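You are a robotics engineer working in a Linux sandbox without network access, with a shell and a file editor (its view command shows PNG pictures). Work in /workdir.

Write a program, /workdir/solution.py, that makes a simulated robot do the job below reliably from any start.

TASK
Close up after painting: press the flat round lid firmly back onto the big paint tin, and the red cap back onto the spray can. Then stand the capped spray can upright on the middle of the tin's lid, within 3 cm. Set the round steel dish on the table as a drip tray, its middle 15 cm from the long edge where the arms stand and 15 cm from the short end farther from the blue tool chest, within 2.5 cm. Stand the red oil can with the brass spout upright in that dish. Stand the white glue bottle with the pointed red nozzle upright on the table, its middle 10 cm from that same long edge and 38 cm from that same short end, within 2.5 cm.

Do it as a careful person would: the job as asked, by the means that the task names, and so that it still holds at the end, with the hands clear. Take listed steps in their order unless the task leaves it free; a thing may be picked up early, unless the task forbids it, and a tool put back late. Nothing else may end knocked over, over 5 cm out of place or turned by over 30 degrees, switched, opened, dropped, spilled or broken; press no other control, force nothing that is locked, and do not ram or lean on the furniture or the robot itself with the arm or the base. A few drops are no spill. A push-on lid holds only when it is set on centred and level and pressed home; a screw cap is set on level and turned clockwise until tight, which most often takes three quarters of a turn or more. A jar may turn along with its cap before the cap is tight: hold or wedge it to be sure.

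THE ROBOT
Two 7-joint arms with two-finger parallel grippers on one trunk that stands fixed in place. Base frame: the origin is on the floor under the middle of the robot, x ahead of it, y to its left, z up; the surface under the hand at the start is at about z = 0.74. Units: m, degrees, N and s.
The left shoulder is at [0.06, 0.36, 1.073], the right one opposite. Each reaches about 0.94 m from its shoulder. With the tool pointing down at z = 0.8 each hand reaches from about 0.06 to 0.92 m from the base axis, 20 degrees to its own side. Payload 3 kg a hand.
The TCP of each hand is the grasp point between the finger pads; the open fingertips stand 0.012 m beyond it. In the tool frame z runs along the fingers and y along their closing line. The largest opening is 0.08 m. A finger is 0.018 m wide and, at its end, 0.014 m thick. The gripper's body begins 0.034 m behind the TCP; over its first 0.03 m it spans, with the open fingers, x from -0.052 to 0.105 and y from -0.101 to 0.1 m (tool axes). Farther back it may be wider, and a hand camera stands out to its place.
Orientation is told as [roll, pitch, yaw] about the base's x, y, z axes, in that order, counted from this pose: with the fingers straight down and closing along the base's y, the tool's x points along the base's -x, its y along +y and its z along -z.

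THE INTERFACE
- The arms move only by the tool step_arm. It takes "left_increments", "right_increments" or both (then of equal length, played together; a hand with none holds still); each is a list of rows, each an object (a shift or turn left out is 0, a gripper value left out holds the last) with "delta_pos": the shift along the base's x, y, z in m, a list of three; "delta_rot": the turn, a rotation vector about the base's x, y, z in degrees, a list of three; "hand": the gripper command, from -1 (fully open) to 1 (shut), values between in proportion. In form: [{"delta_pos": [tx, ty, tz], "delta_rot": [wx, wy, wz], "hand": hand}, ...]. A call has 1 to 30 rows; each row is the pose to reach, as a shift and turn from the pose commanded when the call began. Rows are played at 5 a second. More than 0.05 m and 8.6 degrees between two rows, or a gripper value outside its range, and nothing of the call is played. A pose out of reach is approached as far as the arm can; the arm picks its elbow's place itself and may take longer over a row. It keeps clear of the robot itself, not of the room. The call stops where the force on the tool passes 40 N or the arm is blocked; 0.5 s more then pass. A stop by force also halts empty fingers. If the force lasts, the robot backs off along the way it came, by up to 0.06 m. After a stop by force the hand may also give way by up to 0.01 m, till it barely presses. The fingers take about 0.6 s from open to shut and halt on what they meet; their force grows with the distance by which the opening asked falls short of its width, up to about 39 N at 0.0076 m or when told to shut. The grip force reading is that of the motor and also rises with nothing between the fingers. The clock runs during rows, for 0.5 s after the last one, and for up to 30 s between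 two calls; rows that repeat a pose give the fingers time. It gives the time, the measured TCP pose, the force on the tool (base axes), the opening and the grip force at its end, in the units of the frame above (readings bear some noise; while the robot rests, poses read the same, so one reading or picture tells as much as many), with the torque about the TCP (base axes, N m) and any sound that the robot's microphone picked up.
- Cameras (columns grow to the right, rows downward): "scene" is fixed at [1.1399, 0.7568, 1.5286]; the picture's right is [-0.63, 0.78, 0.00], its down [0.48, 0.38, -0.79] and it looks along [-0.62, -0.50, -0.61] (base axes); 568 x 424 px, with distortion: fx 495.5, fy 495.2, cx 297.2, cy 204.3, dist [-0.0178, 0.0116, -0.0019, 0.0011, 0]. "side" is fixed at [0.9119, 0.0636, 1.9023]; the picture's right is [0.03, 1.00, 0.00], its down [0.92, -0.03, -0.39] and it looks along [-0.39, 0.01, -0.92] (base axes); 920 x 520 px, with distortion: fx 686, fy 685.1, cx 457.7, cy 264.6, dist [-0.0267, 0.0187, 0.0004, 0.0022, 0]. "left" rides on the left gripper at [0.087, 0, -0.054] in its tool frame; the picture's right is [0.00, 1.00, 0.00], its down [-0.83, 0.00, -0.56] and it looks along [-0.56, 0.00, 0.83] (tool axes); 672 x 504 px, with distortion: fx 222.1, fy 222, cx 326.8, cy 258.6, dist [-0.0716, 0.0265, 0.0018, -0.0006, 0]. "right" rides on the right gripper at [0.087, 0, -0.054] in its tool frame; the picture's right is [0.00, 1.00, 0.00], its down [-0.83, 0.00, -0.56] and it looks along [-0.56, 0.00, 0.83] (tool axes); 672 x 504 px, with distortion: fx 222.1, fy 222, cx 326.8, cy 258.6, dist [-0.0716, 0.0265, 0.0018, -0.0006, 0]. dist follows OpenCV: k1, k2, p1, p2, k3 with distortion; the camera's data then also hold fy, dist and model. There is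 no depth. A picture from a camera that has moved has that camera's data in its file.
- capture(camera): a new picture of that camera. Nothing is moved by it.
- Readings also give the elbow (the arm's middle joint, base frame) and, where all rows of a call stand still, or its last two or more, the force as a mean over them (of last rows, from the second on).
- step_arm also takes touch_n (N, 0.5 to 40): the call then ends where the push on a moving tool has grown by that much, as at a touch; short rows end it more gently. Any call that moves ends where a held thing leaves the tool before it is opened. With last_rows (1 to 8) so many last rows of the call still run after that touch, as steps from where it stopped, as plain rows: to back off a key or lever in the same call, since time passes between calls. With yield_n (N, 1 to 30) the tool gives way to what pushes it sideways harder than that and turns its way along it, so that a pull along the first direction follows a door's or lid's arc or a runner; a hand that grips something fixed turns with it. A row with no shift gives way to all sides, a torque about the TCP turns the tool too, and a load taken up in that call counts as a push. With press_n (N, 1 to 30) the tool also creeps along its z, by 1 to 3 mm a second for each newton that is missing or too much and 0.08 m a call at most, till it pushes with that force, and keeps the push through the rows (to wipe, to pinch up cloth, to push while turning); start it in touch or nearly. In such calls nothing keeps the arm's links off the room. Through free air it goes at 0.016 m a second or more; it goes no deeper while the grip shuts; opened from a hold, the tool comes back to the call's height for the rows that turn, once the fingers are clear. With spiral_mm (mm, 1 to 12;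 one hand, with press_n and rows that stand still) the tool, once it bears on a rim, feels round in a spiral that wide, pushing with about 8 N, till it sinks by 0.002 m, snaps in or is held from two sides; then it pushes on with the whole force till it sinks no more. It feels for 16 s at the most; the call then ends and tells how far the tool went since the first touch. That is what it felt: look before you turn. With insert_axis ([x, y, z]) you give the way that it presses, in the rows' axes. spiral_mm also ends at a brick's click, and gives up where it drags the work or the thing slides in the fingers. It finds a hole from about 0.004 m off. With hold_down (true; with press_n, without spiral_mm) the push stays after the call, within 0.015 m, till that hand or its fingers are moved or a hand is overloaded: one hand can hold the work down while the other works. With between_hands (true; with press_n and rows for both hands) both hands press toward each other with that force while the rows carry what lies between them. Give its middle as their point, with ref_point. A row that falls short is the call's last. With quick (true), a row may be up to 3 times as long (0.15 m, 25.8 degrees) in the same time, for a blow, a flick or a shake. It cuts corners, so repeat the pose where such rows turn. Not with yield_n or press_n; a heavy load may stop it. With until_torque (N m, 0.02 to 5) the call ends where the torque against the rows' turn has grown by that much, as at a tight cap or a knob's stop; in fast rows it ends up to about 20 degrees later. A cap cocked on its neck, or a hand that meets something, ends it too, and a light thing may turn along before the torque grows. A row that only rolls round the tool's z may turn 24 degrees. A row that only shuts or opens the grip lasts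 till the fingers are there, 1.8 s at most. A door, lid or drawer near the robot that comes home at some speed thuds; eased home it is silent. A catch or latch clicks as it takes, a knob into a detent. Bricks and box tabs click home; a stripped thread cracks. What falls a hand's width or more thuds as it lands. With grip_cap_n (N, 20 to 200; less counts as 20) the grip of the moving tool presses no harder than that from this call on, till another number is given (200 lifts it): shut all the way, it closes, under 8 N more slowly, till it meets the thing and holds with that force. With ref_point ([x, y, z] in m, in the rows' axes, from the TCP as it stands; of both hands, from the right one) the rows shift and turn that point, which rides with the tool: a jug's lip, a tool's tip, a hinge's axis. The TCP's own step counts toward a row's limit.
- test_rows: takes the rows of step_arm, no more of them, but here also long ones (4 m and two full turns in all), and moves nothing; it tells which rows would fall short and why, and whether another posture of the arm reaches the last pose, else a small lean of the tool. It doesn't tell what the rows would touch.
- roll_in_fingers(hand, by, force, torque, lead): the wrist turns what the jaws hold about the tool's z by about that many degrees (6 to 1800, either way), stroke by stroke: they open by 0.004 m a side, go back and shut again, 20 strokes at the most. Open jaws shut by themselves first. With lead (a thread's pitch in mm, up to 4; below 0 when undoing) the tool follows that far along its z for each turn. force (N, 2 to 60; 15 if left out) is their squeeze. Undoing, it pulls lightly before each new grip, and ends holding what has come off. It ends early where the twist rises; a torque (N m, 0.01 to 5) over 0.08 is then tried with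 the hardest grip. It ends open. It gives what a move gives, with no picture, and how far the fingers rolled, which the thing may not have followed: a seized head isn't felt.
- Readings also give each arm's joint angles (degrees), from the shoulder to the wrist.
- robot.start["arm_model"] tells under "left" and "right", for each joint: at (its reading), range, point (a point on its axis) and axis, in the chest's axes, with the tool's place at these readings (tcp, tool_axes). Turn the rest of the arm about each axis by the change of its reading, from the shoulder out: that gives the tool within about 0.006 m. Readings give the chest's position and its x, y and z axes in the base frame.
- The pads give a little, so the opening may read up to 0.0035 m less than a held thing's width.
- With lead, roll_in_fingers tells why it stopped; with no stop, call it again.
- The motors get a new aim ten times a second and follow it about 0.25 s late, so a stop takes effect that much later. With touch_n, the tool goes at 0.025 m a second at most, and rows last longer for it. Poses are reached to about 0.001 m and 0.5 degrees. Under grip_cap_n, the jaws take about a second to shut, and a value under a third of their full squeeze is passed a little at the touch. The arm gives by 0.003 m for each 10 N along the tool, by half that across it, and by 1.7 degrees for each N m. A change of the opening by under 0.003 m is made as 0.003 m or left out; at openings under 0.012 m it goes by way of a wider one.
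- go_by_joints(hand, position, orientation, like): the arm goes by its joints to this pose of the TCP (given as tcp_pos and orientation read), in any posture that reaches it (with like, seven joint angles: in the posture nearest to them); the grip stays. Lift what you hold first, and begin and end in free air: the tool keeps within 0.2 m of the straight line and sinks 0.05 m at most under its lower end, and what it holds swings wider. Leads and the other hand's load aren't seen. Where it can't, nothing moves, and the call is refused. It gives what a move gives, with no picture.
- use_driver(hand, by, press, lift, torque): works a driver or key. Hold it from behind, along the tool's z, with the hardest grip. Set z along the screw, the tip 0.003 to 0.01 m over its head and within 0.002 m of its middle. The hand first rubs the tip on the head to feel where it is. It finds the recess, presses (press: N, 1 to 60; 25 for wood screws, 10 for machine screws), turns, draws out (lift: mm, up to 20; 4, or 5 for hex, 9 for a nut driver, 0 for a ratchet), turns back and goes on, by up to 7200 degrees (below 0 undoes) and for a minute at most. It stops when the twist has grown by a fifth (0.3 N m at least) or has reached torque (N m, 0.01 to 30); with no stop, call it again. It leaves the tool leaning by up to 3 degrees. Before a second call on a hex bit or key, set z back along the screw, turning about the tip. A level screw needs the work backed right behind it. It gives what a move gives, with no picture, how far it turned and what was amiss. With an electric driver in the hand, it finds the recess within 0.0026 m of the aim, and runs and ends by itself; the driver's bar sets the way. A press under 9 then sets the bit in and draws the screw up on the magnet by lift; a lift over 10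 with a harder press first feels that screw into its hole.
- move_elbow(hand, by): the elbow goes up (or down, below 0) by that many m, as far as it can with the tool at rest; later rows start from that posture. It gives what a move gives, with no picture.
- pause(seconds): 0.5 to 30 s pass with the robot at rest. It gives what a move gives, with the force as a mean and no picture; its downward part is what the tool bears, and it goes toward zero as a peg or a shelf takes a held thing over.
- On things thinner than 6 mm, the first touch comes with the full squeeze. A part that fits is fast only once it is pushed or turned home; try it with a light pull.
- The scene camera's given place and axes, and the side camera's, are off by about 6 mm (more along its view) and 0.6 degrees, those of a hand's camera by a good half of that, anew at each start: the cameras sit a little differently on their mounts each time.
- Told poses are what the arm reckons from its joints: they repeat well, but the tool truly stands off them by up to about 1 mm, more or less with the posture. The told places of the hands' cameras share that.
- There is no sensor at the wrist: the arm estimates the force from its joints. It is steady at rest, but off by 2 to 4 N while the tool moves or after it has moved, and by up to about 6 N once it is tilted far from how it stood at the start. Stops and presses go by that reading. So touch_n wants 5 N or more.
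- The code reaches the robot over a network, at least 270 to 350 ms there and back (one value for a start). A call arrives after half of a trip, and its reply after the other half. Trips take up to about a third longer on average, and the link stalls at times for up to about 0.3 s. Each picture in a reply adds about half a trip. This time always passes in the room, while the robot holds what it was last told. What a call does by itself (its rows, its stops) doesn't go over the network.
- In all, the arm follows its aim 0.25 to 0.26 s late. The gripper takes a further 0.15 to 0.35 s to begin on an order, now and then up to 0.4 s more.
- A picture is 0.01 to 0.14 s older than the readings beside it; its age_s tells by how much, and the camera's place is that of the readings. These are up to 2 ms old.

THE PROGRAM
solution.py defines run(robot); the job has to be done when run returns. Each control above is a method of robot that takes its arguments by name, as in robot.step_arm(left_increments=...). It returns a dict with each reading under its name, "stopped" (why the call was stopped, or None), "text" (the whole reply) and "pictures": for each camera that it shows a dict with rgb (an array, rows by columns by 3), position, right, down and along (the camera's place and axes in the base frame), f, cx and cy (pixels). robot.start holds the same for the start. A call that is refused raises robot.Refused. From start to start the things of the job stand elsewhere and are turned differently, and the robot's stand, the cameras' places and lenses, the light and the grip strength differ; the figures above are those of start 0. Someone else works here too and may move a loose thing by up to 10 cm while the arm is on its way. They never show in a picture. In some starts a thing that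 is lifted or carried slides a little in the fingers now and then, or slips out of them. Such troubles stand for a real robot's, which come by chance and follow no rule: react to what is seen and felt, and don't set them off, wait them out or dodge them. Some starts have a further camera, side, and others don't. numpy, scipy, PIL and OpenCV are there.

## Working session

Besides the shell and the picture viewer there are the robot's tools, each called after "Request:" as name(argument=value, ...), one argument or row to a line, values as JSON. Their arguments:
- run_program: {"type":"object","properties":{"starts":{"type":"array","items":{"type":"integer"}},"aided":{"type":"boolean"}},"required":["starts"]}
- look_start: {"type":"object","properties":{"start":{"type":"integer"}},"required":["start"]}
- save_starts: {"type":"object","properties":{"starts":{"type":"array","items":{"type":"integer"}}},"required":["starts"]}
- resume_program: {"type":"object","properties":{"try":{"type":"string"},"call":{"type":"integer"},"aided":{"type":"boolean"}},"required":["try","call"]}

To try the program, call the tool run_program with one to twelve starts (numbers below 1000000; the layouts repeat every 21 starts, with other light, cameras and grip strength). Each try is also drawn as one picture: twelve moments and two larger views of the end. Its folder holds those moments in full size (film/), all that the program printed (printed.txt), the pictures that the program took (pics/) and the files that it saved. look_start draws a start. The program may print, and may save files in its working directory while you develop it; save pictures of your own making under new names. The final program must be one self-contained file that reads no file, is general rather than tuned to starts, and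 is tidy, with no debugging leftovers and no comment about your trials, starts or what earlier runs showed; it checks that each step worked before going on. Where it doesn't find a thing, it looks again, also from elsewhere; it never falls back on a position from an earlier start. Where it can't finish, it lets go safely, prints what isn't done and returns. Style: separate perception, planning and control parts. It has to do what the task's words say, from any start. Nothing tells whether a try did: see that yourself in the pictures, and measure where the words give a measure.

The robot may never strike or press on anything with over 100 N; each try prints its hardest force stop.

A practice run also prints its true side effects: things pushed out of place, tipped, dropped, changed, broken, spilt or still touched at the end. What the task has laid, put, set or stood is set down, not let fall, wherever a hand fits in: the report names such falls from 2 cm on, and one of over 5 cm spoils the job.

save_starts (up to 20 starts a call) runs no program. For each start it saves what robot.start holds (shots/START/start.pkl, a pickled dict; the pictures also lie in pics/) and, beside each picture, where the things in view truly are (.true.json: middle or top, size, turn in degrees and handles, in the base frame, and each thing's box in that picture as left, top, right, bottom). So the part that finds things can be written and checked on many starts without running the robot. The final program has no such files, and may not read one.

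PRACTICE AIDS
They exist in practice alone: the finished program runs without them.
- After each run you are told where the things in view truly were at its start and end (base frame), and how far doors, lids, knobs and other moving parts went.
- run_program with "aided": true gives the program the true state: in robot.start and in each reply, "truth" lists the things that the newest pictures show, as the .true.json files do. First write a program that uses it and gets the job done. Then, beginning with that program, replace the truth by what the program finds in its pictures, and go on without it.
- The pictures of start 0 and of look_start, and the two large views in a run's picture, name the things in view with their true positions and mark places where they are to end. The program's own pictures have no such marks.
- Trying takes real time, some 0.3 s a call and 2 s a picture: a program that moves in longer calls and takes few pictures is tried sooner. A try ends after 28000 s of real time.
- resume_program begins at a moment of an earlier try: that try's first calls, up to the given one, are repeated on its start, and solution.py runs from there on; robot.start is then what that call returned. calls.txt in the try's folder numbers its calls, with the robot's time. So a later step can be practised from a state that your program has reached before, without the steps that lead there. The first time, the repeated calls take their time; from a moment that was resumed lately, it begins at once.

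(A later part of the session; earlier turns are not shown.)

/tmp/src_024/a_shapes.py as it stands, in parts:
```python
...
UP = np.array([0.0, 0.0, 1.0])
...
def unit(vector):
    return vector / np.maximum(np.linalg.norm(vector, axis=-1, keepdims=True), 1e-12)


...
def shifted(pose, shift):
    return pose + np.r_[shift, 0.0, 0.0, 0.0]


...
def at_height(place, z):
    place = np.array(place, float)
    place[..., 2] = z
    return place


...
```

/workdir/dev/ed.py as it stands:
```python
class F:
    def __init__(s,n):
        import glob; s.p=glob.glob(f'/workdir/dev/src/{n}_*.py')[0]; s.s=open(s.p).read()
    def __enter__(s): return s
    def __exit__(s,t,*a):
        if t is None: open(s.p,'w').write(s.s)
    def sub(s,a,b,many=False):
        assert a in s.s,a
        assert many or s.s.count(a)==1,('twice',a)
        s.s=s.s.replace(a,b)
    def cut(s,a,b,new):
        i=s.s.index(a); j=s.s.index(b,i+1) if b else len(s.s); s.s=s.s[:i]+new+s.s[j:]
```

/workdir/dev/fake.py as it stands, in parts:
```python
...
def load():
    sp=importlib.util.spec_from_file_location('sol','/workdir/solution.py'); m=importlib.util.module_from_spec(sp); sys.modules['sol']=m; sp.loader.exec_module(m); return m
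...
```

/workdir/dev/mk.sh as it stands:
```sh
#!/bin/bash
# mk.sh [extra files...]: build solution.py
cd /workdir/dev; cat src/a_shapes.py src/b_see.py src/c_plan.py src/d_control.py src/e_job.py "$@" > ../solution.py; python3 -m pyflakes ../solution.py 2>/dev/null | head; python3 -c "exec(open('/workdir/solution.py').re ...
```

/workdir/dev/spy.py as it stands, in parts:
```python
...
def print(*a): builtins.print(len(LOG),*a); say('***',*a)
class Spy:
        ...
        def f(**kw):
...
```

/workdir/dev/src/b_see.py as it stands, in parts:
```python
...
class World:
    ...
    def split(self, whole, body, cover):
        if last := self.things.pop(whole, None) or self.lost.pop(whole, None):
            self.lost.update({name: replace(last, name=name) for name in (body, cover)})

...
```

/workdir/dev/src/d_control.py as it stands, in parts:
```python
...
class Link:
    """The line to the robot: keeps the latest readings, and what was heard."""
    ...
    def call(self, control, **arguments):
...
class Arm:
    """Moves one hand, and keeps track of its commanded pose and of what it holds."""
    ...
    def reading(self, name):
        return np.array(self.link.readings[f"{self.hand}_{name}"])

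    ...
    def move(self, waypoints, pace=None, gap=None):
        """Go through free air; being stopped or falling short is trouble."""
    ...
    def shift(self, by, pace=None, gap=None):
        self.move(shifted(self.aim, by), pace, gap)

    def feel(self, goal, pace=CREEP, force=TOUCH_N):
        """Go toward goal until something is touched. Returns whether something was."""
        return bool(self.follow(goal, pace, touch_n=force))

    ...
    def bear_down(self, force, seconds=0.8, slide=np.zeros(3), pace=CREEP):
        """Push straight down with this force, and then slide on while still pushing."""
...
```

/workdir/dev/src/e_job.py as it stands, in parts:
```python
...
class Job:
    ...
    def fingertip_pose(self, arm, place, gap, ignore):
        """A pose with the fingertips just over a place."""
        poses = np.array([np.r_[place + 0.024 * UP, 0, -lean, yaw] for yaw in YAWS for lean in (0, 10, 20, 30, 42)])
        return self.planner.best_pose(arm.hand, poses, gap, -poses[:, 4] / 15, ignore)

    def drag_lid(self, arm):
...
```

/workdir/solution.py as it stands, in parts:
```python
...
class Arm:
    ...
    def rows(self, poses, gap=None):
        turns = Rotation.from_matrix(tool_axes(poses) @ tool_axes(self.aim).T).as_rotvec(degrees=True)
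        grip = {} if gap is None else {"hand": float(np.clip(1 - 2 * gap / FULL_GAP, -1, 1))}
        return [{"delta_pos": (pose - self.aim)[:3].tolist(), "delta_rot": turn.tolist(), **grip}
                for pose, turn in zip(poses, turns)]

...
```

```bash
cd /workdir/dev; python3 - <<'E'
import pickle, numpy as np
for run in ('032_start77','032_start3'):
    L=pickle.load(open(f'../runs/{run}/log.pkl','rb'))['log']
    print(run); last=None
    for e in L:
        h=[l for l in e['rep']['text'].splitlines() if l.startswith('heard')]
        t=e['truth'].get('lid')
        if h or ('press_lid' in e['tag']) or (t!=last and e['n']>50):
            print(e['n'],e['name'],e['tag'],h,e['rep'].get('left_ft_force'),e['rep'].get('left_tcp_pos'), {k:v for k,v in t.items() if k not in('name','box')} if t!=last else '', e['truth']['tin']['middle'] if t!=last else '')
        last=t
E
cat lidlog.py | head -30; ls ../runs/033_start88; tail -5 ../runs/033_start88/calls.txt
```

```text
032_start77
52 step_arm close_tin/press_lid/seat_lid/reach_for/travel/go [] [0.6, -1.5, 0.7] [0.6204, 0.3583, 1.1929]  
53 go_by_joints close_tin/press_lid/seat_lid/reach_for [] [0.3, -1.3, 0.5] [0.6203, 0.3587, 1.1925]  
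54 step_arm close_tin/press_lid/seat_lid/reach_for/travel/go [] [0.1, -0.5, 0.8] [0.6817, 0.3584, 0.9931]  
55 capture close_tin/press_lid/seat_lid [] None None  
56 capture close_tin/press_lid/seat_lid [] None None  
57 capture close_tin/press_lid/seat_lid [] None None  
58 step_arm close_tin/press_lid/seat_lid [] [0.0, -1.4, 0.8] [0.6528, 0.4147, 0.9234]  
59 step_arm close_tin/press_lid/seat_lid [] [1.2, -2.1, 1.1] [0.6529, 0.4142, 0.9129]  
import pickle,sys,glob,numpy as np
for run in sys.argv[1:]:
  for d in sorted(glob.glob(f'/workdir/runs/{run}')):
    L=pickle.load(open(f'{d}/log.pkl','rb'))['log']; out=[]; last=None
    for e in L:
        t=e['truth'].get('lid'); r=e['rep']
        if not t or t['centre'][2]<0.88 or t['centre'][2]>0.905 or e['name']=='capture' or not any(k in e['tag'] for k in('press_lid','seat_lid')): continue
        h=[l for l in r['text'].splitlines() if l.startswith('heard')]
        o=np.round(1000*(np.array(t['centre'])-e['truth']['tin']['centre'])).astype(int)
        cur=f"({o[0]},{o[1]},{o[2]})s{1000*np.ptp(t['foot_top_z']):.0f}"
        if cur!=last or h: out.append(f"{e['n']}:{'slide' if 'press_n' in e['kw'] or len(e['kw'].get('left_increments',[]))>11 and 'touch_n' not in e['kw'] else ''}{cur}F{r['left_ft_force'][2]:.0f}{'SNAP' if h else ''}{'STOP' if 'passed' in (r['stopped'] or '') else ''}")
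        last=cur
    print(d.split('/')[-1],*out[:14])
calls.txt
film
film.png
pics
printed.txt
solution.py
191 379.4 s step_arm
192 379.8 s capture
193 380.2 s capture
194 380.7 s capture
195 381.2 s captureTraceback (most recent call last):
  File "<stdin>", line 9, in <module>
KeyError: 'middle'
```

View /workdir/runs/033_start88/film.png

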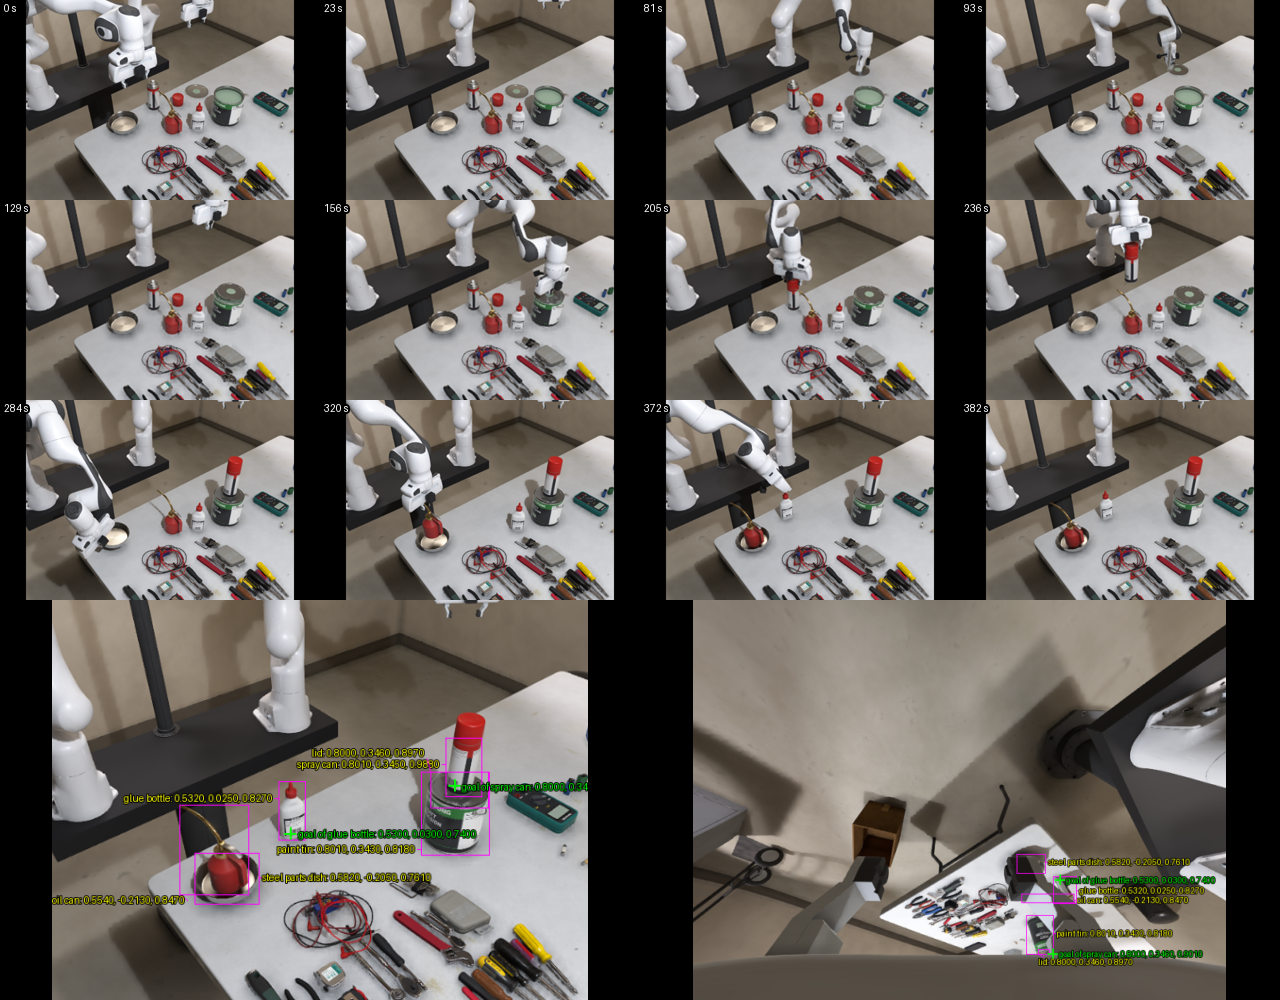

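```bash
cd /workdir/dev; python3 - <<'E'
import pickle, numpy as np
for run in ('032_start77','032_start3'):
    L=pickle.load(open(f'../runs/{run}/log.pkl','rb'))['log']
    print(run); last=None
    for e in L:
        h=[l for l in e['rep']['text'].splitlines() if l.startswith('heard')]
        t=e['truth'].get('lid'); t=t and (t['centre'],t['foot_top_z'])
        if e['name']!='capture' and (h or ('press_lid' in e['tag']) or (t!=last and e['n']>50)):
            print(e['n'],e['tag'][-22:],h,e['rep'].get('left_ft_force'),e['rep'].get('left_tcp_pos'), t, e['truth']['tin']['centre'] if t!=last else '')
            last=t
E
python3 lidlog.py '031_*' '028_*' '027_*' | cut -c1-220
```

```text
032_start77
51 _tin/carry_lid/lay_lid [] [2.4, -1.1, 0.8] [0.6188, 0.4684, 0.8992] ([0.669, 0.381, 0.899], [0.897, 0.901]) [0.682, 0.358, 0.818]
52 id/reach_for/travel/go [] [0.6, -1.5, 0.7] [0.6204, 0.3583, 1.1929] ([0.669, 0.381, 0.899], [0.897, 0.901]) 
53 lid/seat_lid/reach_for [] [0.3, -1.3, 0.5] [0.6203, 0.3587, 1.1925] ([0.669, 0.381, 0.899], [0.897, 0.901]) 
54 id/reach_for/travel/go [] [0.1, -0.5, 0.8] [0.6817, 0.3584, 0.9931] ([0.669, 0.381, 0.899], [0.897, 0.901]) 
58 tin/press_lid/seat_lid [] [0.0, -1.4, 0.8] [0.6528, 0.4147, 0.9234] ([0.669, 0.381, 0.899], [0.897, 0.901]) 
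59 tin/press_lid/seat_lid [] [1.2, -2.1, 1.1] [0.6529, 0.4142, 0.9129] ([0.669, 0.381, 0.899], [0.897, 0.901]) 
60 tin/press_lid/seat_lid ['heard: snap'] [0.1, 1.1, 4.7] [0.6654, 0.39, 0.9109] ([0.68, 0.36, 0.897], [0.895, 0.899]) [0.682, 0.358, 0.818]
61 tin/press_lid/seat_lid [] [0.2, 0.1, 0.5] [0.6663, 0.3894, 0.9249] ([0.68, 0.36, 0.897], [0.895, 0.898]) [0.682, 0.358, 0.818]
62 id/reach_for/travel/go [] [0.5, -0.5, 1.2] [0.6814, 0.3585, 0.9934] ([0.68, 0.36, 0.897], [0.895, 0.898]) 
66 close_tin/press_lid [] [1.7, -0.7, 1.6] [0.6821, 0.3589, 0.9228] ([0.68, 0.36, 0.897], [0.895, 0.898]) 
67 close_tin/press_lid [] [1.3, -0.9, 0.9] [0.6816, 0.3585, 0.9109] ([0.68, 0.36, 0.897], [0.895, 0.898]) 
68 close_tin/press_lid [] [-3.2, -0.4, 12.4] [0.6816, 0.3585, 0.9108] ([0.68, 0.36, 0.897], [0.895, 0.899]) [0.682, 0.358, 0.818]
69 close_tin/press_lid [] [-3.5, -1.4, 19.6] [0.6817, 0.3585, 0.9107] ([0.68, 0.36, 0.897], [0.895, 0.899]) 
70 close_tin/press_lid [] [-3.4, -1.1, 28.4] [0.6817, 0.3584, 0.9106] ([0.68, 0.36, 0.897], [0.895, 0.899]) 
71 close_tin/press_lid [] [-1.8, 0.4, 29.9] [0.6817, 0.3584, 0.9106] ([0.68, 0.36, 0.897], [0.895, 0.899]) 
72 close_tin/press_lid [] [-1.0, -0.9, 33.4] [0.6817, 0.3584, 0.9106] ([0.68, 0.36, 0.897], [0.895, 0.899]) 
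73 close_tin/press_lid [] [-2.4, -0.8, 37.4] [0.6817, 0.3584, 0.9105] ([0.68, 0.36, 0.897], [0.895, 0.899]) 
74 close_tin/press_lid [] [0.0, -1.6, 0.6] [0.6773, 0.3588, 0.9706] ([0.68, 0.36, 0.897], [0.895, 0.898]) [0.682, 0.358, 0.818]
94 cap_can ['heard: snap'] [-3.5, 3.4, 20.8] [0.4346, 0.0151, 0.9146] ([0.68, 0.36, 0.897], [0.895, 0.898]) 
032_start3
51 _tin/carry_lid/lay_lid [] [5.7, 0.1, 1.2] [0.6918, 0.5256, 0.8991] ([0.742, 0.438, 0.899], [0.897, 0.901]) [0.755, 0.416, 0.818]
52 id/reach_for/travel/go [] [0.0, 1.2, 0.2] [0.6191, 0.4042, 1.1931] ([0.742, 0.438, 0.899], [0.897, 0.901]) 
53 lid/seat_lid/reach_for [] [-0.8, 1.5, -0.7] [0.6188, 0.4047, 1.1931] ([0.742, 0.438, 0.899], [0.897, 0.901]) 
54 id/reach_for/travel/go [] [0.4, 0.6, 1.3] [0.7545, 0.4152, 0.9933] ([0.742, 0.438, 0.899], [0.897, 0.901]) 
58 tin/press_lid/seat_lid [] [-0.3, -1.0, 2.3] [0.724, 0.4708, 0.9239] ([0.742, 0.438, 0.899], [0.897, 0.901]) 
59 tin/press_lid/seat_lid [] [-0.7, 1.4, 2.8] [0.7239, 0.4709, 0.9127] ([0.742, 0.438, 0.899], [0.897, 0.9]) [0.755, 0.416, 0.818]
60 tin/press_lid/seat_lid [] [-0.6, 0.8, 1.0] [0.7369, 0.4461, 0.9106] ([0.754, 0.417, 0.897], [0.895, 0.898]) [0.755, 0.416, 0.818]
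61 tin/press_lid/seat_lid [] [-1.0, -0.2, -0.6] [0.7368, 0.4462, 0.9255] ([0.754, 0.418, 0.897], [0.895, 0.898]) [0.755, 0.416, 0.818]
62 id/reach_for/travel/go [] [-0.1, -0.1, -0.2] [0.7547, 0.4152, 0.9936] ([0.754, 0.418, 0.897], [0.895, 0.898]) 
66 close_tin/press_lid [] [-1.0, 0.1, 0.5] [0.7544, 0.416, 0.9239] ([0.754, 0.418, 0.897], [0.895, 0.898]) 
67 close_tin/press_lid [] [0.2, 1.0, -0.3] [0.7541, 0.4159, 0.9106] ([0.754, 0.418, 0.897], [0.895, 0.898]) 
68 close_tin/press_lid [] [-3.5, 1.1, 9.8] [0.7544, 0.4159, 0.9104] ([0.754, 0.418, 0.897], [0.895, 0.899]) [0.755, 0.416, 0.818]
69 close_tin/press_lid [] [-4.6, 1.9, 19.5] [0.7546, 0.4159, 0.9103] ([0.755, 0.418, 0.897], [0.895, 0.899]) [0.755, 0.416, 0.818]
70 close_tin/press_lid [] [-3.4, 1.6, 25.5] [0.7552, 0.416, 0.9102] ([0.755, 0.417, 0.897], [0.895, 0.899]) [0.755, 0.416, 0.818]
71 close_tin/press_lid ['heard: snap'] [-2.7, -0.9, 34.2] [0.7551, 0.4145, 0.9124] ([0.755, 0.416, 0.899], [0.897, 0.901]) [0.755, 0.416, 0.818]
72 close_tin/press_lid [] [-0.6, 0.7, -0.2] [0.7524, 0.4162, 0.9713] ([0.755, 0.416, 0.899], [0.898, 0.901]) [0.755, 0.416, 0.818]
93 cap_can ['heard: snap'] [-0.5, -0.7, 1.0] [0.4293, 0.7596, 1.14] ([0.755, 0.416, 0.899], [0.898, 0.901]) 
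031_start10 54:slide(-12,22,81)s4F-0 62:slide(-3,2,79)s4F2SNAP 69:(-3,2,79)s3F1 71:(-2,2,79)s4F21 72:(-2,2,79)s3F25 76:(-2,2,79)s4F1
031_start13 59:slide(-12,21,81)s27F0 66:(-13,21,81)s3F2 67:slide(-1,1,79)s3F5 68:(-1,0,79)s3F1 74:(-1,1,79)s4F2 76:(0,1,79)s4F22 78:(0,0,80)s3F34SNAP 79:(0,0,81)s3F1
031_start16 53:slide(-9,21,81)s27F0 60:(-9,21,81)s3F1 61:slide(0,1,79)s3F4 62:(0,0,79)s3F-2 71:(0,1,79)s3F12 75:(0,0,81)s3F5SNAPSTOP
031_start2 52:slide(-14,21,81)s25F2 59:(-14,21,81)s4F3 60:slide(-2,0,79)s3F1 70:(-1,0,79)s3F26 73:(0,0,81)s4F38SNAP 74:(0,0,81)s3F-0
031_start4 54:slide(-10,24,81)s3F-2 62:slide(-1,3,79)s3F3 71:(-1,2,79)s4F1 73:(0,2,79)s4F19 74:(0,2,79)s5F25 75:(0,1,80)s3F32SNAP 76:(0,0,81)s3F-1
031_start6 51:slide(-12,21,81)s23F1 58:(-13,22,81)s4F4 59:slide(-1,3,79)s3F2 67:(1,0,79)s4F4 68:(1,-1,79)s3F-0 78:(0,0,81)s4F37SNAP 79:(0,0,81)s3F1
031_start7 68:slide(-13,24,81)s3F-0 76:slide(-2,3,79)s10F5 77:(-2,4,79)s10F-1 83:(-2,4,79)s9F1 84:(0,2,79)s4F4 85:(0,2,79)s3F-1 92:(0,2,79)s4F9 98:(-2,3,79)s3F-1SNAP
031_start77 52:slide(-13,22,81)s26F-0 59:(-13,22,81)s4F2 60:slide(-1,1,79)s3F4 71:(0,0,81)s4F36SNAP 72:(0,0,81)s3F0
031_start78 66:slide(-10,22,80)s27F0 73:(-10,22,81)s3F2 74:slide(-1,2,79)s3F3 82:(-1,2,79)s4F11 83:(0,2,79)s3F21 84:(0,2,79)s4F26 86:(0,0,81)s4F36SNAP 87:(0,0,81)s3F-0
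031_start9 55:slide(-11,21,80)s25F-0 62:(-11,21,81)s4F-2 63:slide(-2,5,79)s10F5 64:(-1,5,79)s12F-1 70:(-2,5,81)s4F-2 71:(1,2,79)s4F3 72:(1,2,79)s3F-1 81:(1,2,79)s4F24 83:(2,2,79)s4F31 85:(0,3,79)s4F-0SNAP
028_start10 53:slide(-12,21,81)s25F0 60:(-12,21,81)s3F2 61:slide(-1,1,79)s3F4 70:(-1,1,79)s4F2 71:(-1,2,79)s4F10 72:(-1,2,79)s5F19 73:(-1,2,78)s7F25 74:(0,0,80)s4F35SNAP 75:(0,0,81)s3F0
028_start11 58:slide(-14,20,81)s25F-0 65:(-14,20,81)s4F4 66:slide(-3,3,79)s9F2 67:(-3,3,79)s10F-1 75:(-3,3,80)s6F2 76:(-1,2,79)s4F3 77:(-1,2,79)s3F-0 86:(-1,1,79)s3F11 87:(0,1,79)s3F22 89:(0,0,81)s3F35SNAP
028_start13 51:slide(-13,20,81)s26F1 58:(-13,20,81)s4F2 59:slide(-1,2,79)s3F3 66:(-1,2,79)s4F2 67:(1,-1,80)s13F4 68:(2,-1,79)s3F2 74:(2,-1,79)s4F2 76:(2,-1,79)s5F21 77:(3,-2,78)s6F26 78:(3,-2,78)s7F30 81:(3,-1,79)s4F1SNA
028_start16 52:slide(-10,21,80)s27F-1 59:(-10,21,81)s3F2 60:slide(-1,1,79)s3F4 69:(-1,2,79)s3F1 70:(0,2,79)s4F12 71:(0,2,79)s5F23 73:(0,0,81)s4F36SNAP 74:(0,0,81)s3F-1
028_start19 51:slide(-13,22,81)s25F-1 58:(-13,23,81)s3F2 59:slide(0,1,79)s3F4 71:(0,0,81)s4F34SNAP 72:(0,0,81)s3F-0
028_start53 60:slide(-14,21,81)s4F-2 68:slide(-3,3,79)s9F6 69:(-3,3,79)s10F-2 77:(-3,3,79)s8F1 78:(-2,1,79)s4F2 79:(-2,0,79)s3F-4 90:(-1,0,79)s3F29 91:(0,0,81)s3F32SNAP
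028_start55 51:slide(-12,22,81)s4F-1 58:(-12,21,81)s3F-0 59:slide(0,1,79)s3F4 70:(1,1,79)s3F30 71:(0,0,81)s4F37SNAP 72:(0,0,81)s3F-0
028_start56 51:slide(-12,21,81)s27F-1 58:(-12,21,81)s3F1 59:slide(-2,0,79)s3F3 66:(-1,0,79)s4F1 67:(-1,0,79)s3F11 71:(0,0,81)s4F37SNAP 72:(0,0,81)s3F-1
027_start52
027_start53
027_start54
027_start55
027_start56
027_start57
027_start58
027_start59
027_start60
027_start61
027_start62
027_start63
```

```bash
cd /workdir/dev; cat > latch.py <<'E'


# ---------------- experiment: is a lid that snapped 3 mm off centre really fast?
def run(robot):
    link=Link(robot); arm=Arm(link,'left')
    def state(tag):
        r=link.call('capture',camera='left'); T=r['truth']
        lid=[t for t in T if t['name']=='lid' and t['size'][0]>0.09]; tin=[t for t in T if t['name']=='paint tin']
        print(tag,[(t['centre'],t.get('yaw_deg',t.get('turn',t.get('yaw')))) for t in lid+tin],link.sounds,arm.reading('ft_force'),arm.pose[:3].round(4))
        return np.array(lid[0]['centre']),np.array(tin[0]['centre'])
    lid,tin=state('start'); way=unit((tin-lid)*(1-UP)); side=np.cross(UP,way)
    for tag,at,slide,force in (('twist',0.05*way,0.015*side,12),('centre',0*way,0.012*way,12),('away',0*way,-0.012*way,12),('twist hard',0.05*way,0.015*side,28),('centre hard',0*way,0.012*way,28)):
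        pose=np.r_[at_height(lid+at,0.925),arm.aim[3:]]
        arm.move(pose); arm.feel(shifted(pose,-0.02*UP)); arm.bear_down(force,0.8,slide); print('  force',arm.reading('ft_force'))
        arm.shift(0.05*UP); lid,tin=state(tag)
E
./mk.sh latch.py
```

```text
1986 ../solution.py
```

Request:
resume_program(
  try="032_start77",
  call=74,
  aided=true,
)

```text
start 77: the program ran to its end; ended at 219 s after 31 calls; force stops 0; side effects: none; picture: runs/034_start77/film.png
truly, at the start (base frame, m): paint tin middle [0.682, 0.358, 0.818], turned 13.0 degrees; spray can middle [0.433, 0.017, 0.829], turned -162.0 degrees; lid middle [0.49, 0.34, 0.742], turned -90.0 degrees; steel parts dish middle [0.575, -0.313, 0.761], turned 90.0 degrees; table front strip top [0.51, 0.17, 0.74], turned -90.0 degrees; oil can middle [0.562, -0.008, 0.833], turned 96.0 degrees; parts dish top [0.575, -0.313, 0.754], turned 90.0 degrees; glue bottle middle [0.718, 0.03, 0.827], turned 59.0 degrees; red test probe middle [0.741, -0.137, 0.773], turned 155.0 degrees; wall switch middle [0.737, -0.121, 0.756], turned -98.0 degrees; red test lead middle [0.77, -0.136, 0.765]; black test lead middle [0.764, -0.133, 0.747]; red lead plug middle [0.756, -0.172, 0.744], turned 146.0 degrees; spare lead with a bare end middle [0.806, -0.119, 0.767]; lid middle [0.5, 0.18, 0.766], turned -90.0 degrees; black lead plug middle [0.82, -0.111, 0.744], turned 80.0 degrees
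truly, at the end (base frame, m): paint tin middle [0.69, 0.356, 0.818], turned 19.0 degrees; spray can middle [0.433, 0.017, 0.829], turned -162.0 degrees; lid middle [0.688, 0.358, 0.897], turned -109.0 degrees; steel parts dish middle [0.575, -0.313, 0.761], turned 90.0 degrees; table front strip top [0.51, 0.17, 0.74], turned -90.0 degrees; oil can middle [0.562, -0.008, 0.833], turned 96.0 degrees; parts dish top [0.575, -0.313, 0.754], turned 90.0 degrees; glue bottle middle [0.718, 0.03, 0.827], turned 59.0 degrees; multimeter dial middle [0.836, 0.56, 0.779], turned to -60.0 degrees (shut -60.0, open 60.0); lid middle [0.5, 0.18, 0.766], turned -90.0 degrees; multimeter middle [0.85, 0.56, 0.757], turned -90.0 degrees; 3 mm hex key middle [0.817, 0.091, 0.757], turned -74.0 degrees; 6 mm hex key middle [0.828, 0.1, 0.752], turned -74.0 degrees; 2.5 mm hex key middle [0.817, 0.085, 0.757], turned -74.0 degrees; 5 mm hex key middle [0.828, 0.091, 0.752], turned -74.0 degrees; 2.2 mm hex key middle [0.817, 0.081, 0.757], turned -74.0 degrees
truly, parts that move: multimeter dial turns from -60 (shut) to 60 (open) degrees: -60 at the start, -60 to -60 on the way, -60 at the end
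start [([0.68, 0.36, 0.897], -114.0), ([0.682, 0.358, 0.818], 13.0)] [] [ 0.  -1.6  0.6] [0.6775 0.3587 0.9706]
  force [-4.4 -6.5 10.8]
twist [([0.681, 0.36, 0.897], -113.0), ([0.683, 0.358, 0.818], 14.0)] [] [ 0.  -0.8 -0.4] [0.7259 0.3316 0.9599]
  force [-4.7  3.1 11.4]
centre [([0.681, 0.36, 0.897], -113.0), ([0.683, 0.358, 0.818], 14.0)] [] [ 0.4 -0.9 -0.4] [0.6882 0.3534 0.9608]
  force [ 4.1 -7.7 11.1]
away [([0.681, 0.36, 0.897], -113.0), ([0.683, 0.358, 0.818], 14.0)] [] [ 1.3 -0.3  0.6] [0.6746 0.3663 0.9601]
  force [ -7.7 -13.3  24.5]
twist hard [([0.687, 0.359, 0.897], -109.0), ([0.689, 0.357, 0.818], 18.0)] [] [ 1.  -0.4 -0.8] [0.7276 0.3289 0.9603]
  force [-14.7   8.7  28.1]
centre hard [([0.688, 0.358, 0.897], -109.0), ([0.69, 0.356, 0.818], 19.0)] [] [-0.1 -0.9  0.2] [0.6937 0.3559 0.9603]
```

```bash
cd /workdir/dev; ./mk.sh; cmp ../solution.py solution_033.py && echo same; python3 - <<'E'
import pickle, numpy as np
L=pickle.load(open('../runs/032_start12/log.pkl','rb'))['log']
for e in L[18:55]:
    if e['name']!='capture':
        r=e['rep']; rows=e['kw'].get('left_increments',[])
        print(e['n'],e['tag'][-22:],len(rows),{k:v for k,v in e['kw'].items() if 'incr' not in k},np.round(rows[-1]['delta_pos'],3) if rows else '',r.get('left_ft_force'),r.get('left_tcp_pos'),r['left_orientation'],e['truth']['lid']['centre'],(r['stopped'] or '')[:70])
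E
cat ../runs/033_start82/calls.txt | awk '{printf "%s:%s:%s ",$1,$2,substr($4,1,4)}' | cut -c1-1800
```

```text
1971 ../solution.py
same
19 id/reach_for/travel/go 12 {} [-0.075  0.011 -0.349] [-0.4, -0.2, 0.3] [0.5399, 0.2913, 0.844] [0.0, 0.1, -29.8] [0.54, 0.29, 0.742] 
23 tin/drag_lid/travel/go 8 {} [ 0.003  0.029 -0.08 ] [-1.0, 0.0, -0.3] [0.5425, 0.3205, 0.7634] [0.0, 0.1, 0.1] [0.54, 0.29, 0.742] 
24 close_tin/drag_lid 6 {'touch_n': 6.0} [ 0.     0.    -0.016] [-0.2, 0.6, 0.4] [0.543, 0.3203, 0.7557] [0.0, 0.1, 0.0] [0.54, 0.29, 0.742] stopped in row 5 (left hand): the force on the tool changed by as much
25 close_tin/drag_lid 30 {'press_n': 10, 'insert_axis': [0, 0, -1]} [-0.06   0.313  0.   ] [1.2, -2.3, 3.3] [0.4829, 0.6328, 0.7523] [0.0, 0.1, 0.0] [0.507, 0.512, 0.742] 
26 close_tin/drag_lid 11 {'press_n': 10, 'insert_axis': [0, 0, -1]} [-0.022  0.113  0.   ] [-1.5, 0.2, 0.5] [0.481, 0.6407, 0.7524] [0.0, 0.1, 0.1] [0.507, 0.512, 0.742] stopped in row 3 (left hand): the force on the tool passed its limit a
27 close_tin/drag_lid 6 {} [0.   0.   0.09] [0.1, -0.9, -0.7] [0.4821, 0.6402, 0.8417] [0.1, 0.1, 0.0] [0.507, 0.512, 0.742] 
31 tin/drag_lid/travel/go 7 {} [ 0.031 -0.112 -0.078] [-0.7, -0.3, -0.4] [0.5128, 0.5277, 0.7636] [0.3, -0.2, 14.7] [0.507, 0.512, 0.742] 
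32 close_tin/drag_lid 6 {'touch_n': 6.0} [ 0.     0.    -0.016] [-1.3, -0.9, 0.1] [0.5124, 0.5283, 0.7559] [0.2, -0.1, 14.6] [0.507, 0.512, 0.742] stopped in row 5 (left hand): the force on the tool changed by as much
33 close_tin/drag_lid 21 {'press_n': 10, 'insert_axis': [0, 0, -1]} [-0.049  0.184  0.   ] [1.2, -4.3, 10.4] [0.4639, 0.711, 0.7551] [-0.4, -0.2, 15.0] [0.479, 0.636, 0.742] 
34 close_tin/drag_lid 6 {} [0.   0.   0.09] [-0.6, -0.1, 0.4] [0.4626, 0.7123, 0.8426] [0.1, -0.2, 15.1] [0.478, 0.637, 0.742] 
38 tin/drag_lid/travel/go 7 {} [ 0.021 -0.069 -0.081] [-0.2, -1.1, 0.1] [0.4848, 0.6434, 0.7613] [0.5, 0.2, 29.7] [0.478, 0.637, 0.742] 
39 close_tin/drag_lid 6 {'touch_n': 6.0} [ 0.     0.    -0.016] [0.3, 0.1, 1.9] [0.4851, 0.6439, 0.7559] [0.4, 0.2, 29.7] [0.478, 0.637, 0.742] stopped in row 4 (left hand): the force on the tool changed by as much
40 close_tin/drag_lid 9 {'press_n': 10, 'insert_axis': [0, 0, -1]} [-0.02   0.038  0.   ] [1.7, -3.9, 9.7] [0.4666, 0.6809, 0.7556] [0.2, 0.1, 29.6] [0.466, 0.664, 0.742] 
41 close_tin/drag_lid 6 {} [0.   0.   0.09] [-0.4, 0.1, -0.3] [0.4648, 0.6818, 0.8409] [0.5, 0.2, 29.7] [0.465, 0.665, 0.742] 
42 close_tin/drag_lid 1 {} [ 0.002 -0.001  0.005] [-0.1, 0.1, -1.2] [0.4665, 0.681, 0.8463] [0.0, 0.0, 29.8] [0.465, 0.665, 0.742] 
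46 tin/drag_lid/travel/go 6 {} [ 0.007 -0.014 -0.082] [-0.9, -0.3, -0.1] [0.4737, 0.667, 0.764] [0.2, -0.1, 30.3] [0.465, 0.665, 0.742] 
47 close_tin/drag_lid 6 {'touch_n': 6.0} [ 0.     0.    -0.016] [-0.6, -0.7, -0.3] [0.4733, 0.6666, 0.7558] [0.1, -0.1, 30.3] [0.465, 0.665, 0.742] stopped in row 5 (left hand): the force on the tool changed by as much
48 close_tin/drag_lid 6 {'press_n': 10, 'insert_axis': [0, 0, -1]} [-0.006  0.007  0.   ] [1.3, -2.6, 6.9] [0.469, 0.6737, 0.7557] [0.0, -0.3, 30.3] [0.461, 0.672, 0.742] 
49 close_tin/drag_lid 6 {} [0.   0.   0.09] [-1.1, -0.2, -0.9] [0.4675, 0.674, 0.8414] [0.2, -0.2, 30.3] [0.46, 0.672, 0.742] 
50 close_tin/drag_lid 1 {} [ 0.001 -0.     0.004] [-0.9, 0.2, -1.1] [0.4683, 0.6737, 0.8456] [-0.3, -0.3, 30.3] [0.46, 0.672, 0.742] 
54 in/pinch_lid/travel/go 17 {} [-0.109  0.067 -0.104] [-4.1, -2.9, -2.5] [0.3596, 0.7408, 0.7416] [-90.2, -0.1, 56.2] [0.46, 0.672, 0.742] 
1:2.6:step 2:2.9:capt 3:3.6:capt 4:7.1:step 5:7.4:capt 6:8.0:capt 7:11.7:step 8:12.1:capt 9:12.7:capt 10:16.0:step 11:16.4:capt 12:17.0:capt 13:20.2:step 14:23.1:step 15:23.5:capt 16:24.0:capt 17:58.2:step 18:58.6:capt 19:59.2:capt 20:59.7:capt 21:63.7:step 22:65.4:step 23:71.6:step 24:73.6:step 25:74.0:capt 26:74.5:capt 27:75.1:capt 28:76.2:capt 29:76.8:capt 30:77.3:capt 31:80.8:step 32:81.2:capt 33:81.7:capt 34:82.3:capt 35:85.9:step 36:87.8:step 37:93.5:step 38:95.5:step 39:95.9:capt 40:96.5:capt 41:97.0:capt 42:100.6:step 43:102.2:step 44:105.1:step 45:107.2:step 46:107.5:capt 47:108.1:capt 48:108.7:capt 49:111.7:step 50:113.3:step 51:115.3:step 52:117.4:step 53:118.4:step 54:118.8:capt 55:119.3:capt 56:119.9:capt 57:125.2:step 58:125.5:capt 59:126.1:capt 60:128.0:step 61:130.1:step 62:131.5:step 63:139.3:step 64:146.2:step 65:146.5:capt 66:147.1:capt 67:147.7:capt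 68:149.7:step 69:151.3:step 70:152.8:step 71:154.4:step 72:160.3:step 73:162.1:go_b 74:165.5:step 75:165.9:capt 76:166.5:capt 77:167.0:capt 78:169.9:step 79:172.3:step 80:176.2:step 81:177.7:step 82:179.6:step 83:180.0:capt 84:180.6:capt 85:181.1:capt 86:184.0:step 87:186.3:step 88:188.3:step 89:189.8:step 90:192.0:step 91:192.4:capt 92:192.9:capt 93:193.7:capt 94:196.6:step 95:199.2:step 96:200.8:step 97:202.3:step 98:204.5:step 99:204.9:capt 100:205.4:capt 101:206.0:capt 102:208.6:step 103:211.2:step 104:212.9:step 105:214.7:step 106:216.4:step 107:217.8:step 108:219.3:step 109:221.3:step 110:225.4:step 111:225.7:capt 112:226.3:capt 113:226.9:capt 114:229.3:step 115:229.6:capt 116:230.2:capt 117:230.8:capt 118:234.1:step 119:235.5:step 120:241.8:step 121:247.2:step 122:247.6:capt 123:248.1:capt 124:248.7:capt 125:251.1:step 126:257.0:step 127:259.5:step 128:261.3:step 129:263.4:step 130:264.6:step 131:2
```

View /workdir/runs/033_start82/film.png

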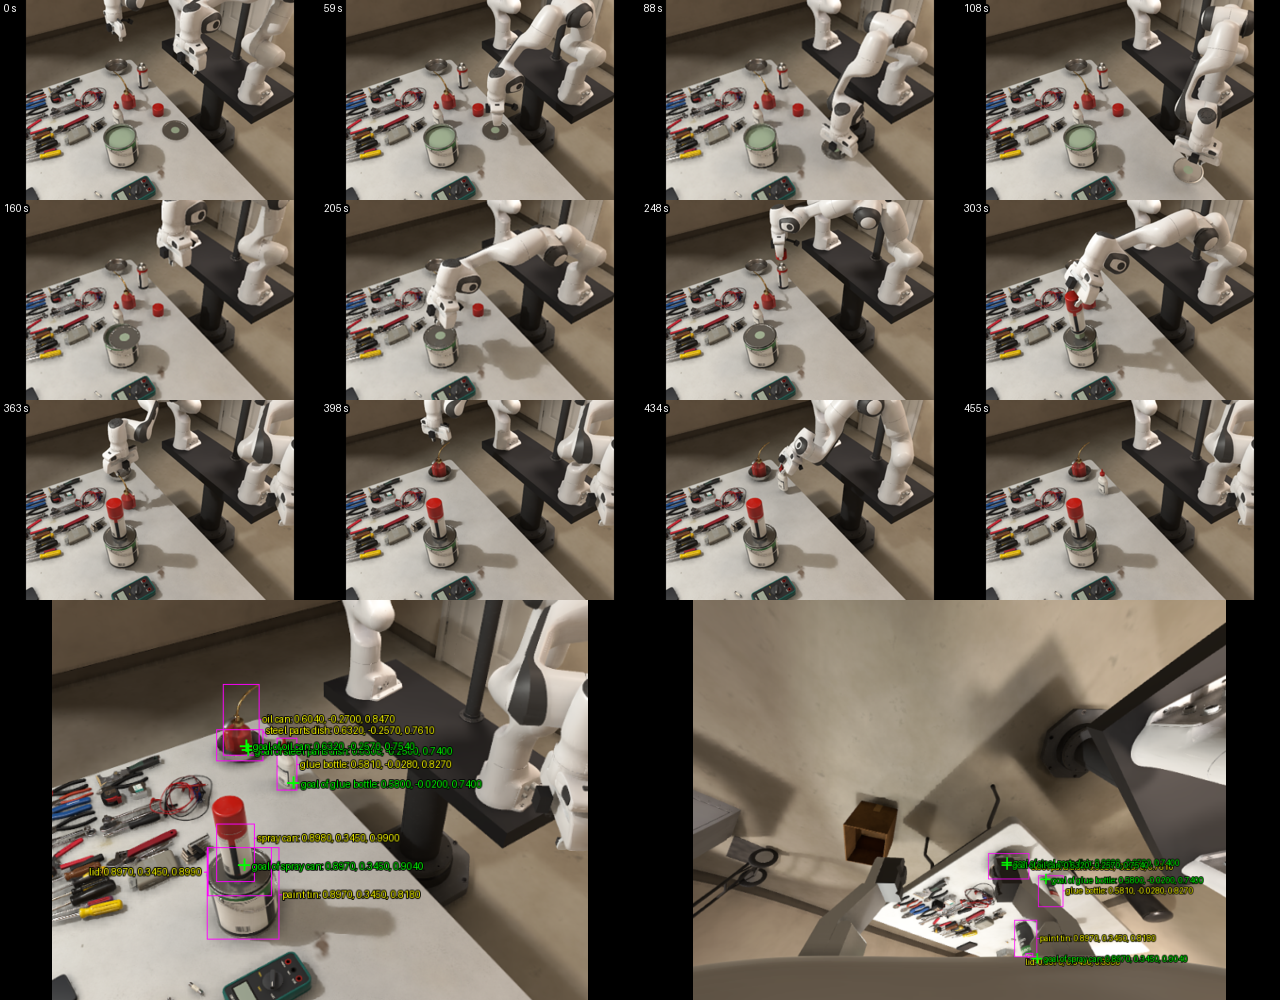

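```bash
cd /workdir/dev; cat > dragstat.py <<'E'
import pickle, numpy as np, glob, sys
for run in sys.argv[1:]:
  for d in sorted(glob.glob(f'../runs/{run}/log.pkl')):
    L=pickle.load(open(d,'rb'))['log']; out=[]; i=0
    if not L[20]['truth']: continue
    while i<len(L):
        e=L[i]
        if e['tag'].endswith('drag_lid') and 'press_n' in e['kw']:
            j=i
            while 'press_n' in L[j+1]['kw']: j+=1
            f0,f1=(np.array(L[k]['rep']['left_tcp_pos']) for k in (i-1,j)); l0,l1=(np.array(L[k]['truth']['lid']['centre']) for k in (i-1,j+1))
            u=(f1-f0)[:2]; n=np.linalg.norm(u); u/=n
            out.append(f"{1000*n:.0f}:{(l1-l0)[:2]@u/n:.2f}[{1000*(f0-l0)[:2]@u:.0f}>{1000*(f1-l1)[:2]@u:.0f}]{'STOP' if L[j]['rep']['stopped'] else ''}"); i=j
        i+=1
    print(d.split('/')[-2],*out)
E
python3 dragstat.py '032_*' '031_*' '028_*' '02[3-5]_*'
```

```text
032_start12 326:0.69[29>131]STOP 189:0.68[14>75] 41:0.75[3>14] 8:1.03[-3>-3]
032_start3 332:0.89[27>63] 9:0.98[-7>-7]
032_start77 331:0.89[27>62] 12:1.16[-7>-9]
031_start10 332:0.88[27>66] 11:1.06[-6>-7]
031_start13 332:0.80[27>93] 27:0.71[-1>7] 6:0.99[-4>-4]
031_start16 433:0.87[28>86] 12:1.12[-8>-9]
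031_start2 333:0.89[26>62] 10:1.05[-6>-6]
031_start4 333:0.90[26>60] 11:1.12[-3>-5]
031_start6 332:0.81[28>90] 24:0.77[-1>4]
031_start7 338:0.67[28>139]STOP 157:0.77[10>45] 22:0.81[-4>-0] 4:1.04[-9>-9]
031_start77 332:0.88[27>66] 9:1.10[-8>-9]
031_start78 296:0.67[29>127]STOP 193:0.64[14>84] 54:0.73[-1>14] 8:0.90[-7>-6]
031_start9 400:0.83[28>95] 23:0.92[-6>-4]
028_start10 333:0.89[27>64] 11:1.08[-5>-6]
028_start11 332:0.65[26>141] 86:0.71[3>28] 15:0.78[-4>-1]
028_start13 332:0.80[27>93] 29:0.94[-1>1]
028_start16 434:0.86[28>90] 11:1.06[-7>-8]
028_start19 434:0.89[28>75] 15:1.02[-4>-5]
028_start53 332:0.81[26>91] 27:0.77[-3>4] 5:0.89[-8>-8]
028_start55 333:0.89[27>64] 11:1.14[-7>-8]
028_start56 332:0.88[27>68] 11:0.99[-9>-9]
023_start0 332:0.90[28>61] 11:1.26[-6>-9]
023_start1 335:0.75[26>110]STOP 88:0.67[4>33] 22:0.66[-4>3] 6:1.14[-6>-7]
023_start2 332:0.88[27>67] 8:1.23[-7>-9]
023_start3 333:0.90[28>62] 11:1.10[-5>-6]
023_start4 333:0.89[27>64] 12:1.02[-6>-6]
023_start5 332:0.88[27>68] 10:1.07[-11>-12]
023_start6 334:0.78[28>101]STOP 34:0.76[-2>6] 7:0.96[-4>-4]
023_start7 434:0.85[28>94] 10:1.03[-2>-3]
024_start1 401:0.82[26>99] 28:0.94[-6>-5]
024_start10 333:0.87[28>71] 12:0.96[-8>-7]
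024_start11 332:0.80[26>94] 30:0.87[-1>3]
024_start12 434:0.82[28>105] 27:0.89[-3>0]
024_start13 318:0.72[27>115]STOP 51:0.72[1>15] 11:0.88[-4>-3]
024_start14 332:0.88[27>65] 13:0.88[-9>-7]
024_start15 433:0.87[28>83] 12:1.00[-9>-9]
024_start8 332:0.85[27>77] 12:1.07[-6>-7]
024_start9 399:0.84[28>92] 22:0.72[-8>-2] 5:0.88[-11>-10]
025_start10 332:0.89[27>63] 11:1.00[-7>-7]
025_start11 332:0.80[27>93] 29:0.92[-2>-0]
025_start13 325:0.75[26>107]STOP 51:0.73[2>16] 11:0.77[-6>-3]
025_start16 434:0.90[27>71] 19:0.95[-4>-3]
025_start17 324:0.73[29>116]STOP 153:0.70[11>56] 31:0.78[0>7] 3:1.41[-3>-5]
025_start18 366:0.82[29>94] 21:0.98[-1>-1]
025_start19 435:0.89[28>76] 12:1.05[-4>-5]
025_start20 400:0.88[29>78] 11:1.08[-9>-9]
025_start34 332:0.88[26>66] 11:1.01[-7>-7]
```

```bash
cd /workdir/dev; python3 - <<'E'
from ed import F
with F('e') as f:
    f.sub('''    def drag_lid(self, arm):
        gap,''','''    def drag_lid(self, arm):
        """The fingertips creep ahead over the lid, so each stroke is short and begins behind its middle."""
        gap,''')
    f.sub('''        path = None
        for _ in range(8):''','''        path = None
        for _ in range(10):''')
    f.sub('''            lead = min(0.03, 0.1 * np.linalg.norm(slide)) * unit(slide) + 0.01 * table.inward
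            pose = self.fingertip_pose(arm, lid.foot + lead, gap, ignore)
''','''            slide = min(np.linalg.norm(slide), LID_STROKE) * unit(slide)
            pose = self.fingertip_pose(arm, lid.foot - 0.13 * slide + 0.01 * table.inward, gap, ignore)
''')
    f.sub('''HOVER = 0.08
''','''HOVER = 0.08
LID_STROKE = 0.18
''')
E
cat lidonly.py; ./mk.sh spy.py lidonly.py
```

```text
STEPS={'lid':STEPS['lid']}
_bd=Arm.bear_down
def bd(self,force,seconds=0.8,slide=np.zeros(3),pace=CREEP):
    if force!=8: return _bd(self,force,seconds,slide,pace)
    down=-max(0,8-self.reading('ft_force')[2])*ARM_GIVE*UP
    say('touch',self.reading('ft_force'),down)
    self.follow([shifted(self.aim,down),shifted(self.aim,down+slide)],CREEP)
    say('slid',self.reading('ft_force'))
Arm.bear_down=bd
Job.inspect=lambda self:None
Job.give_up=lambda self:None
2054 ../solution.py
```

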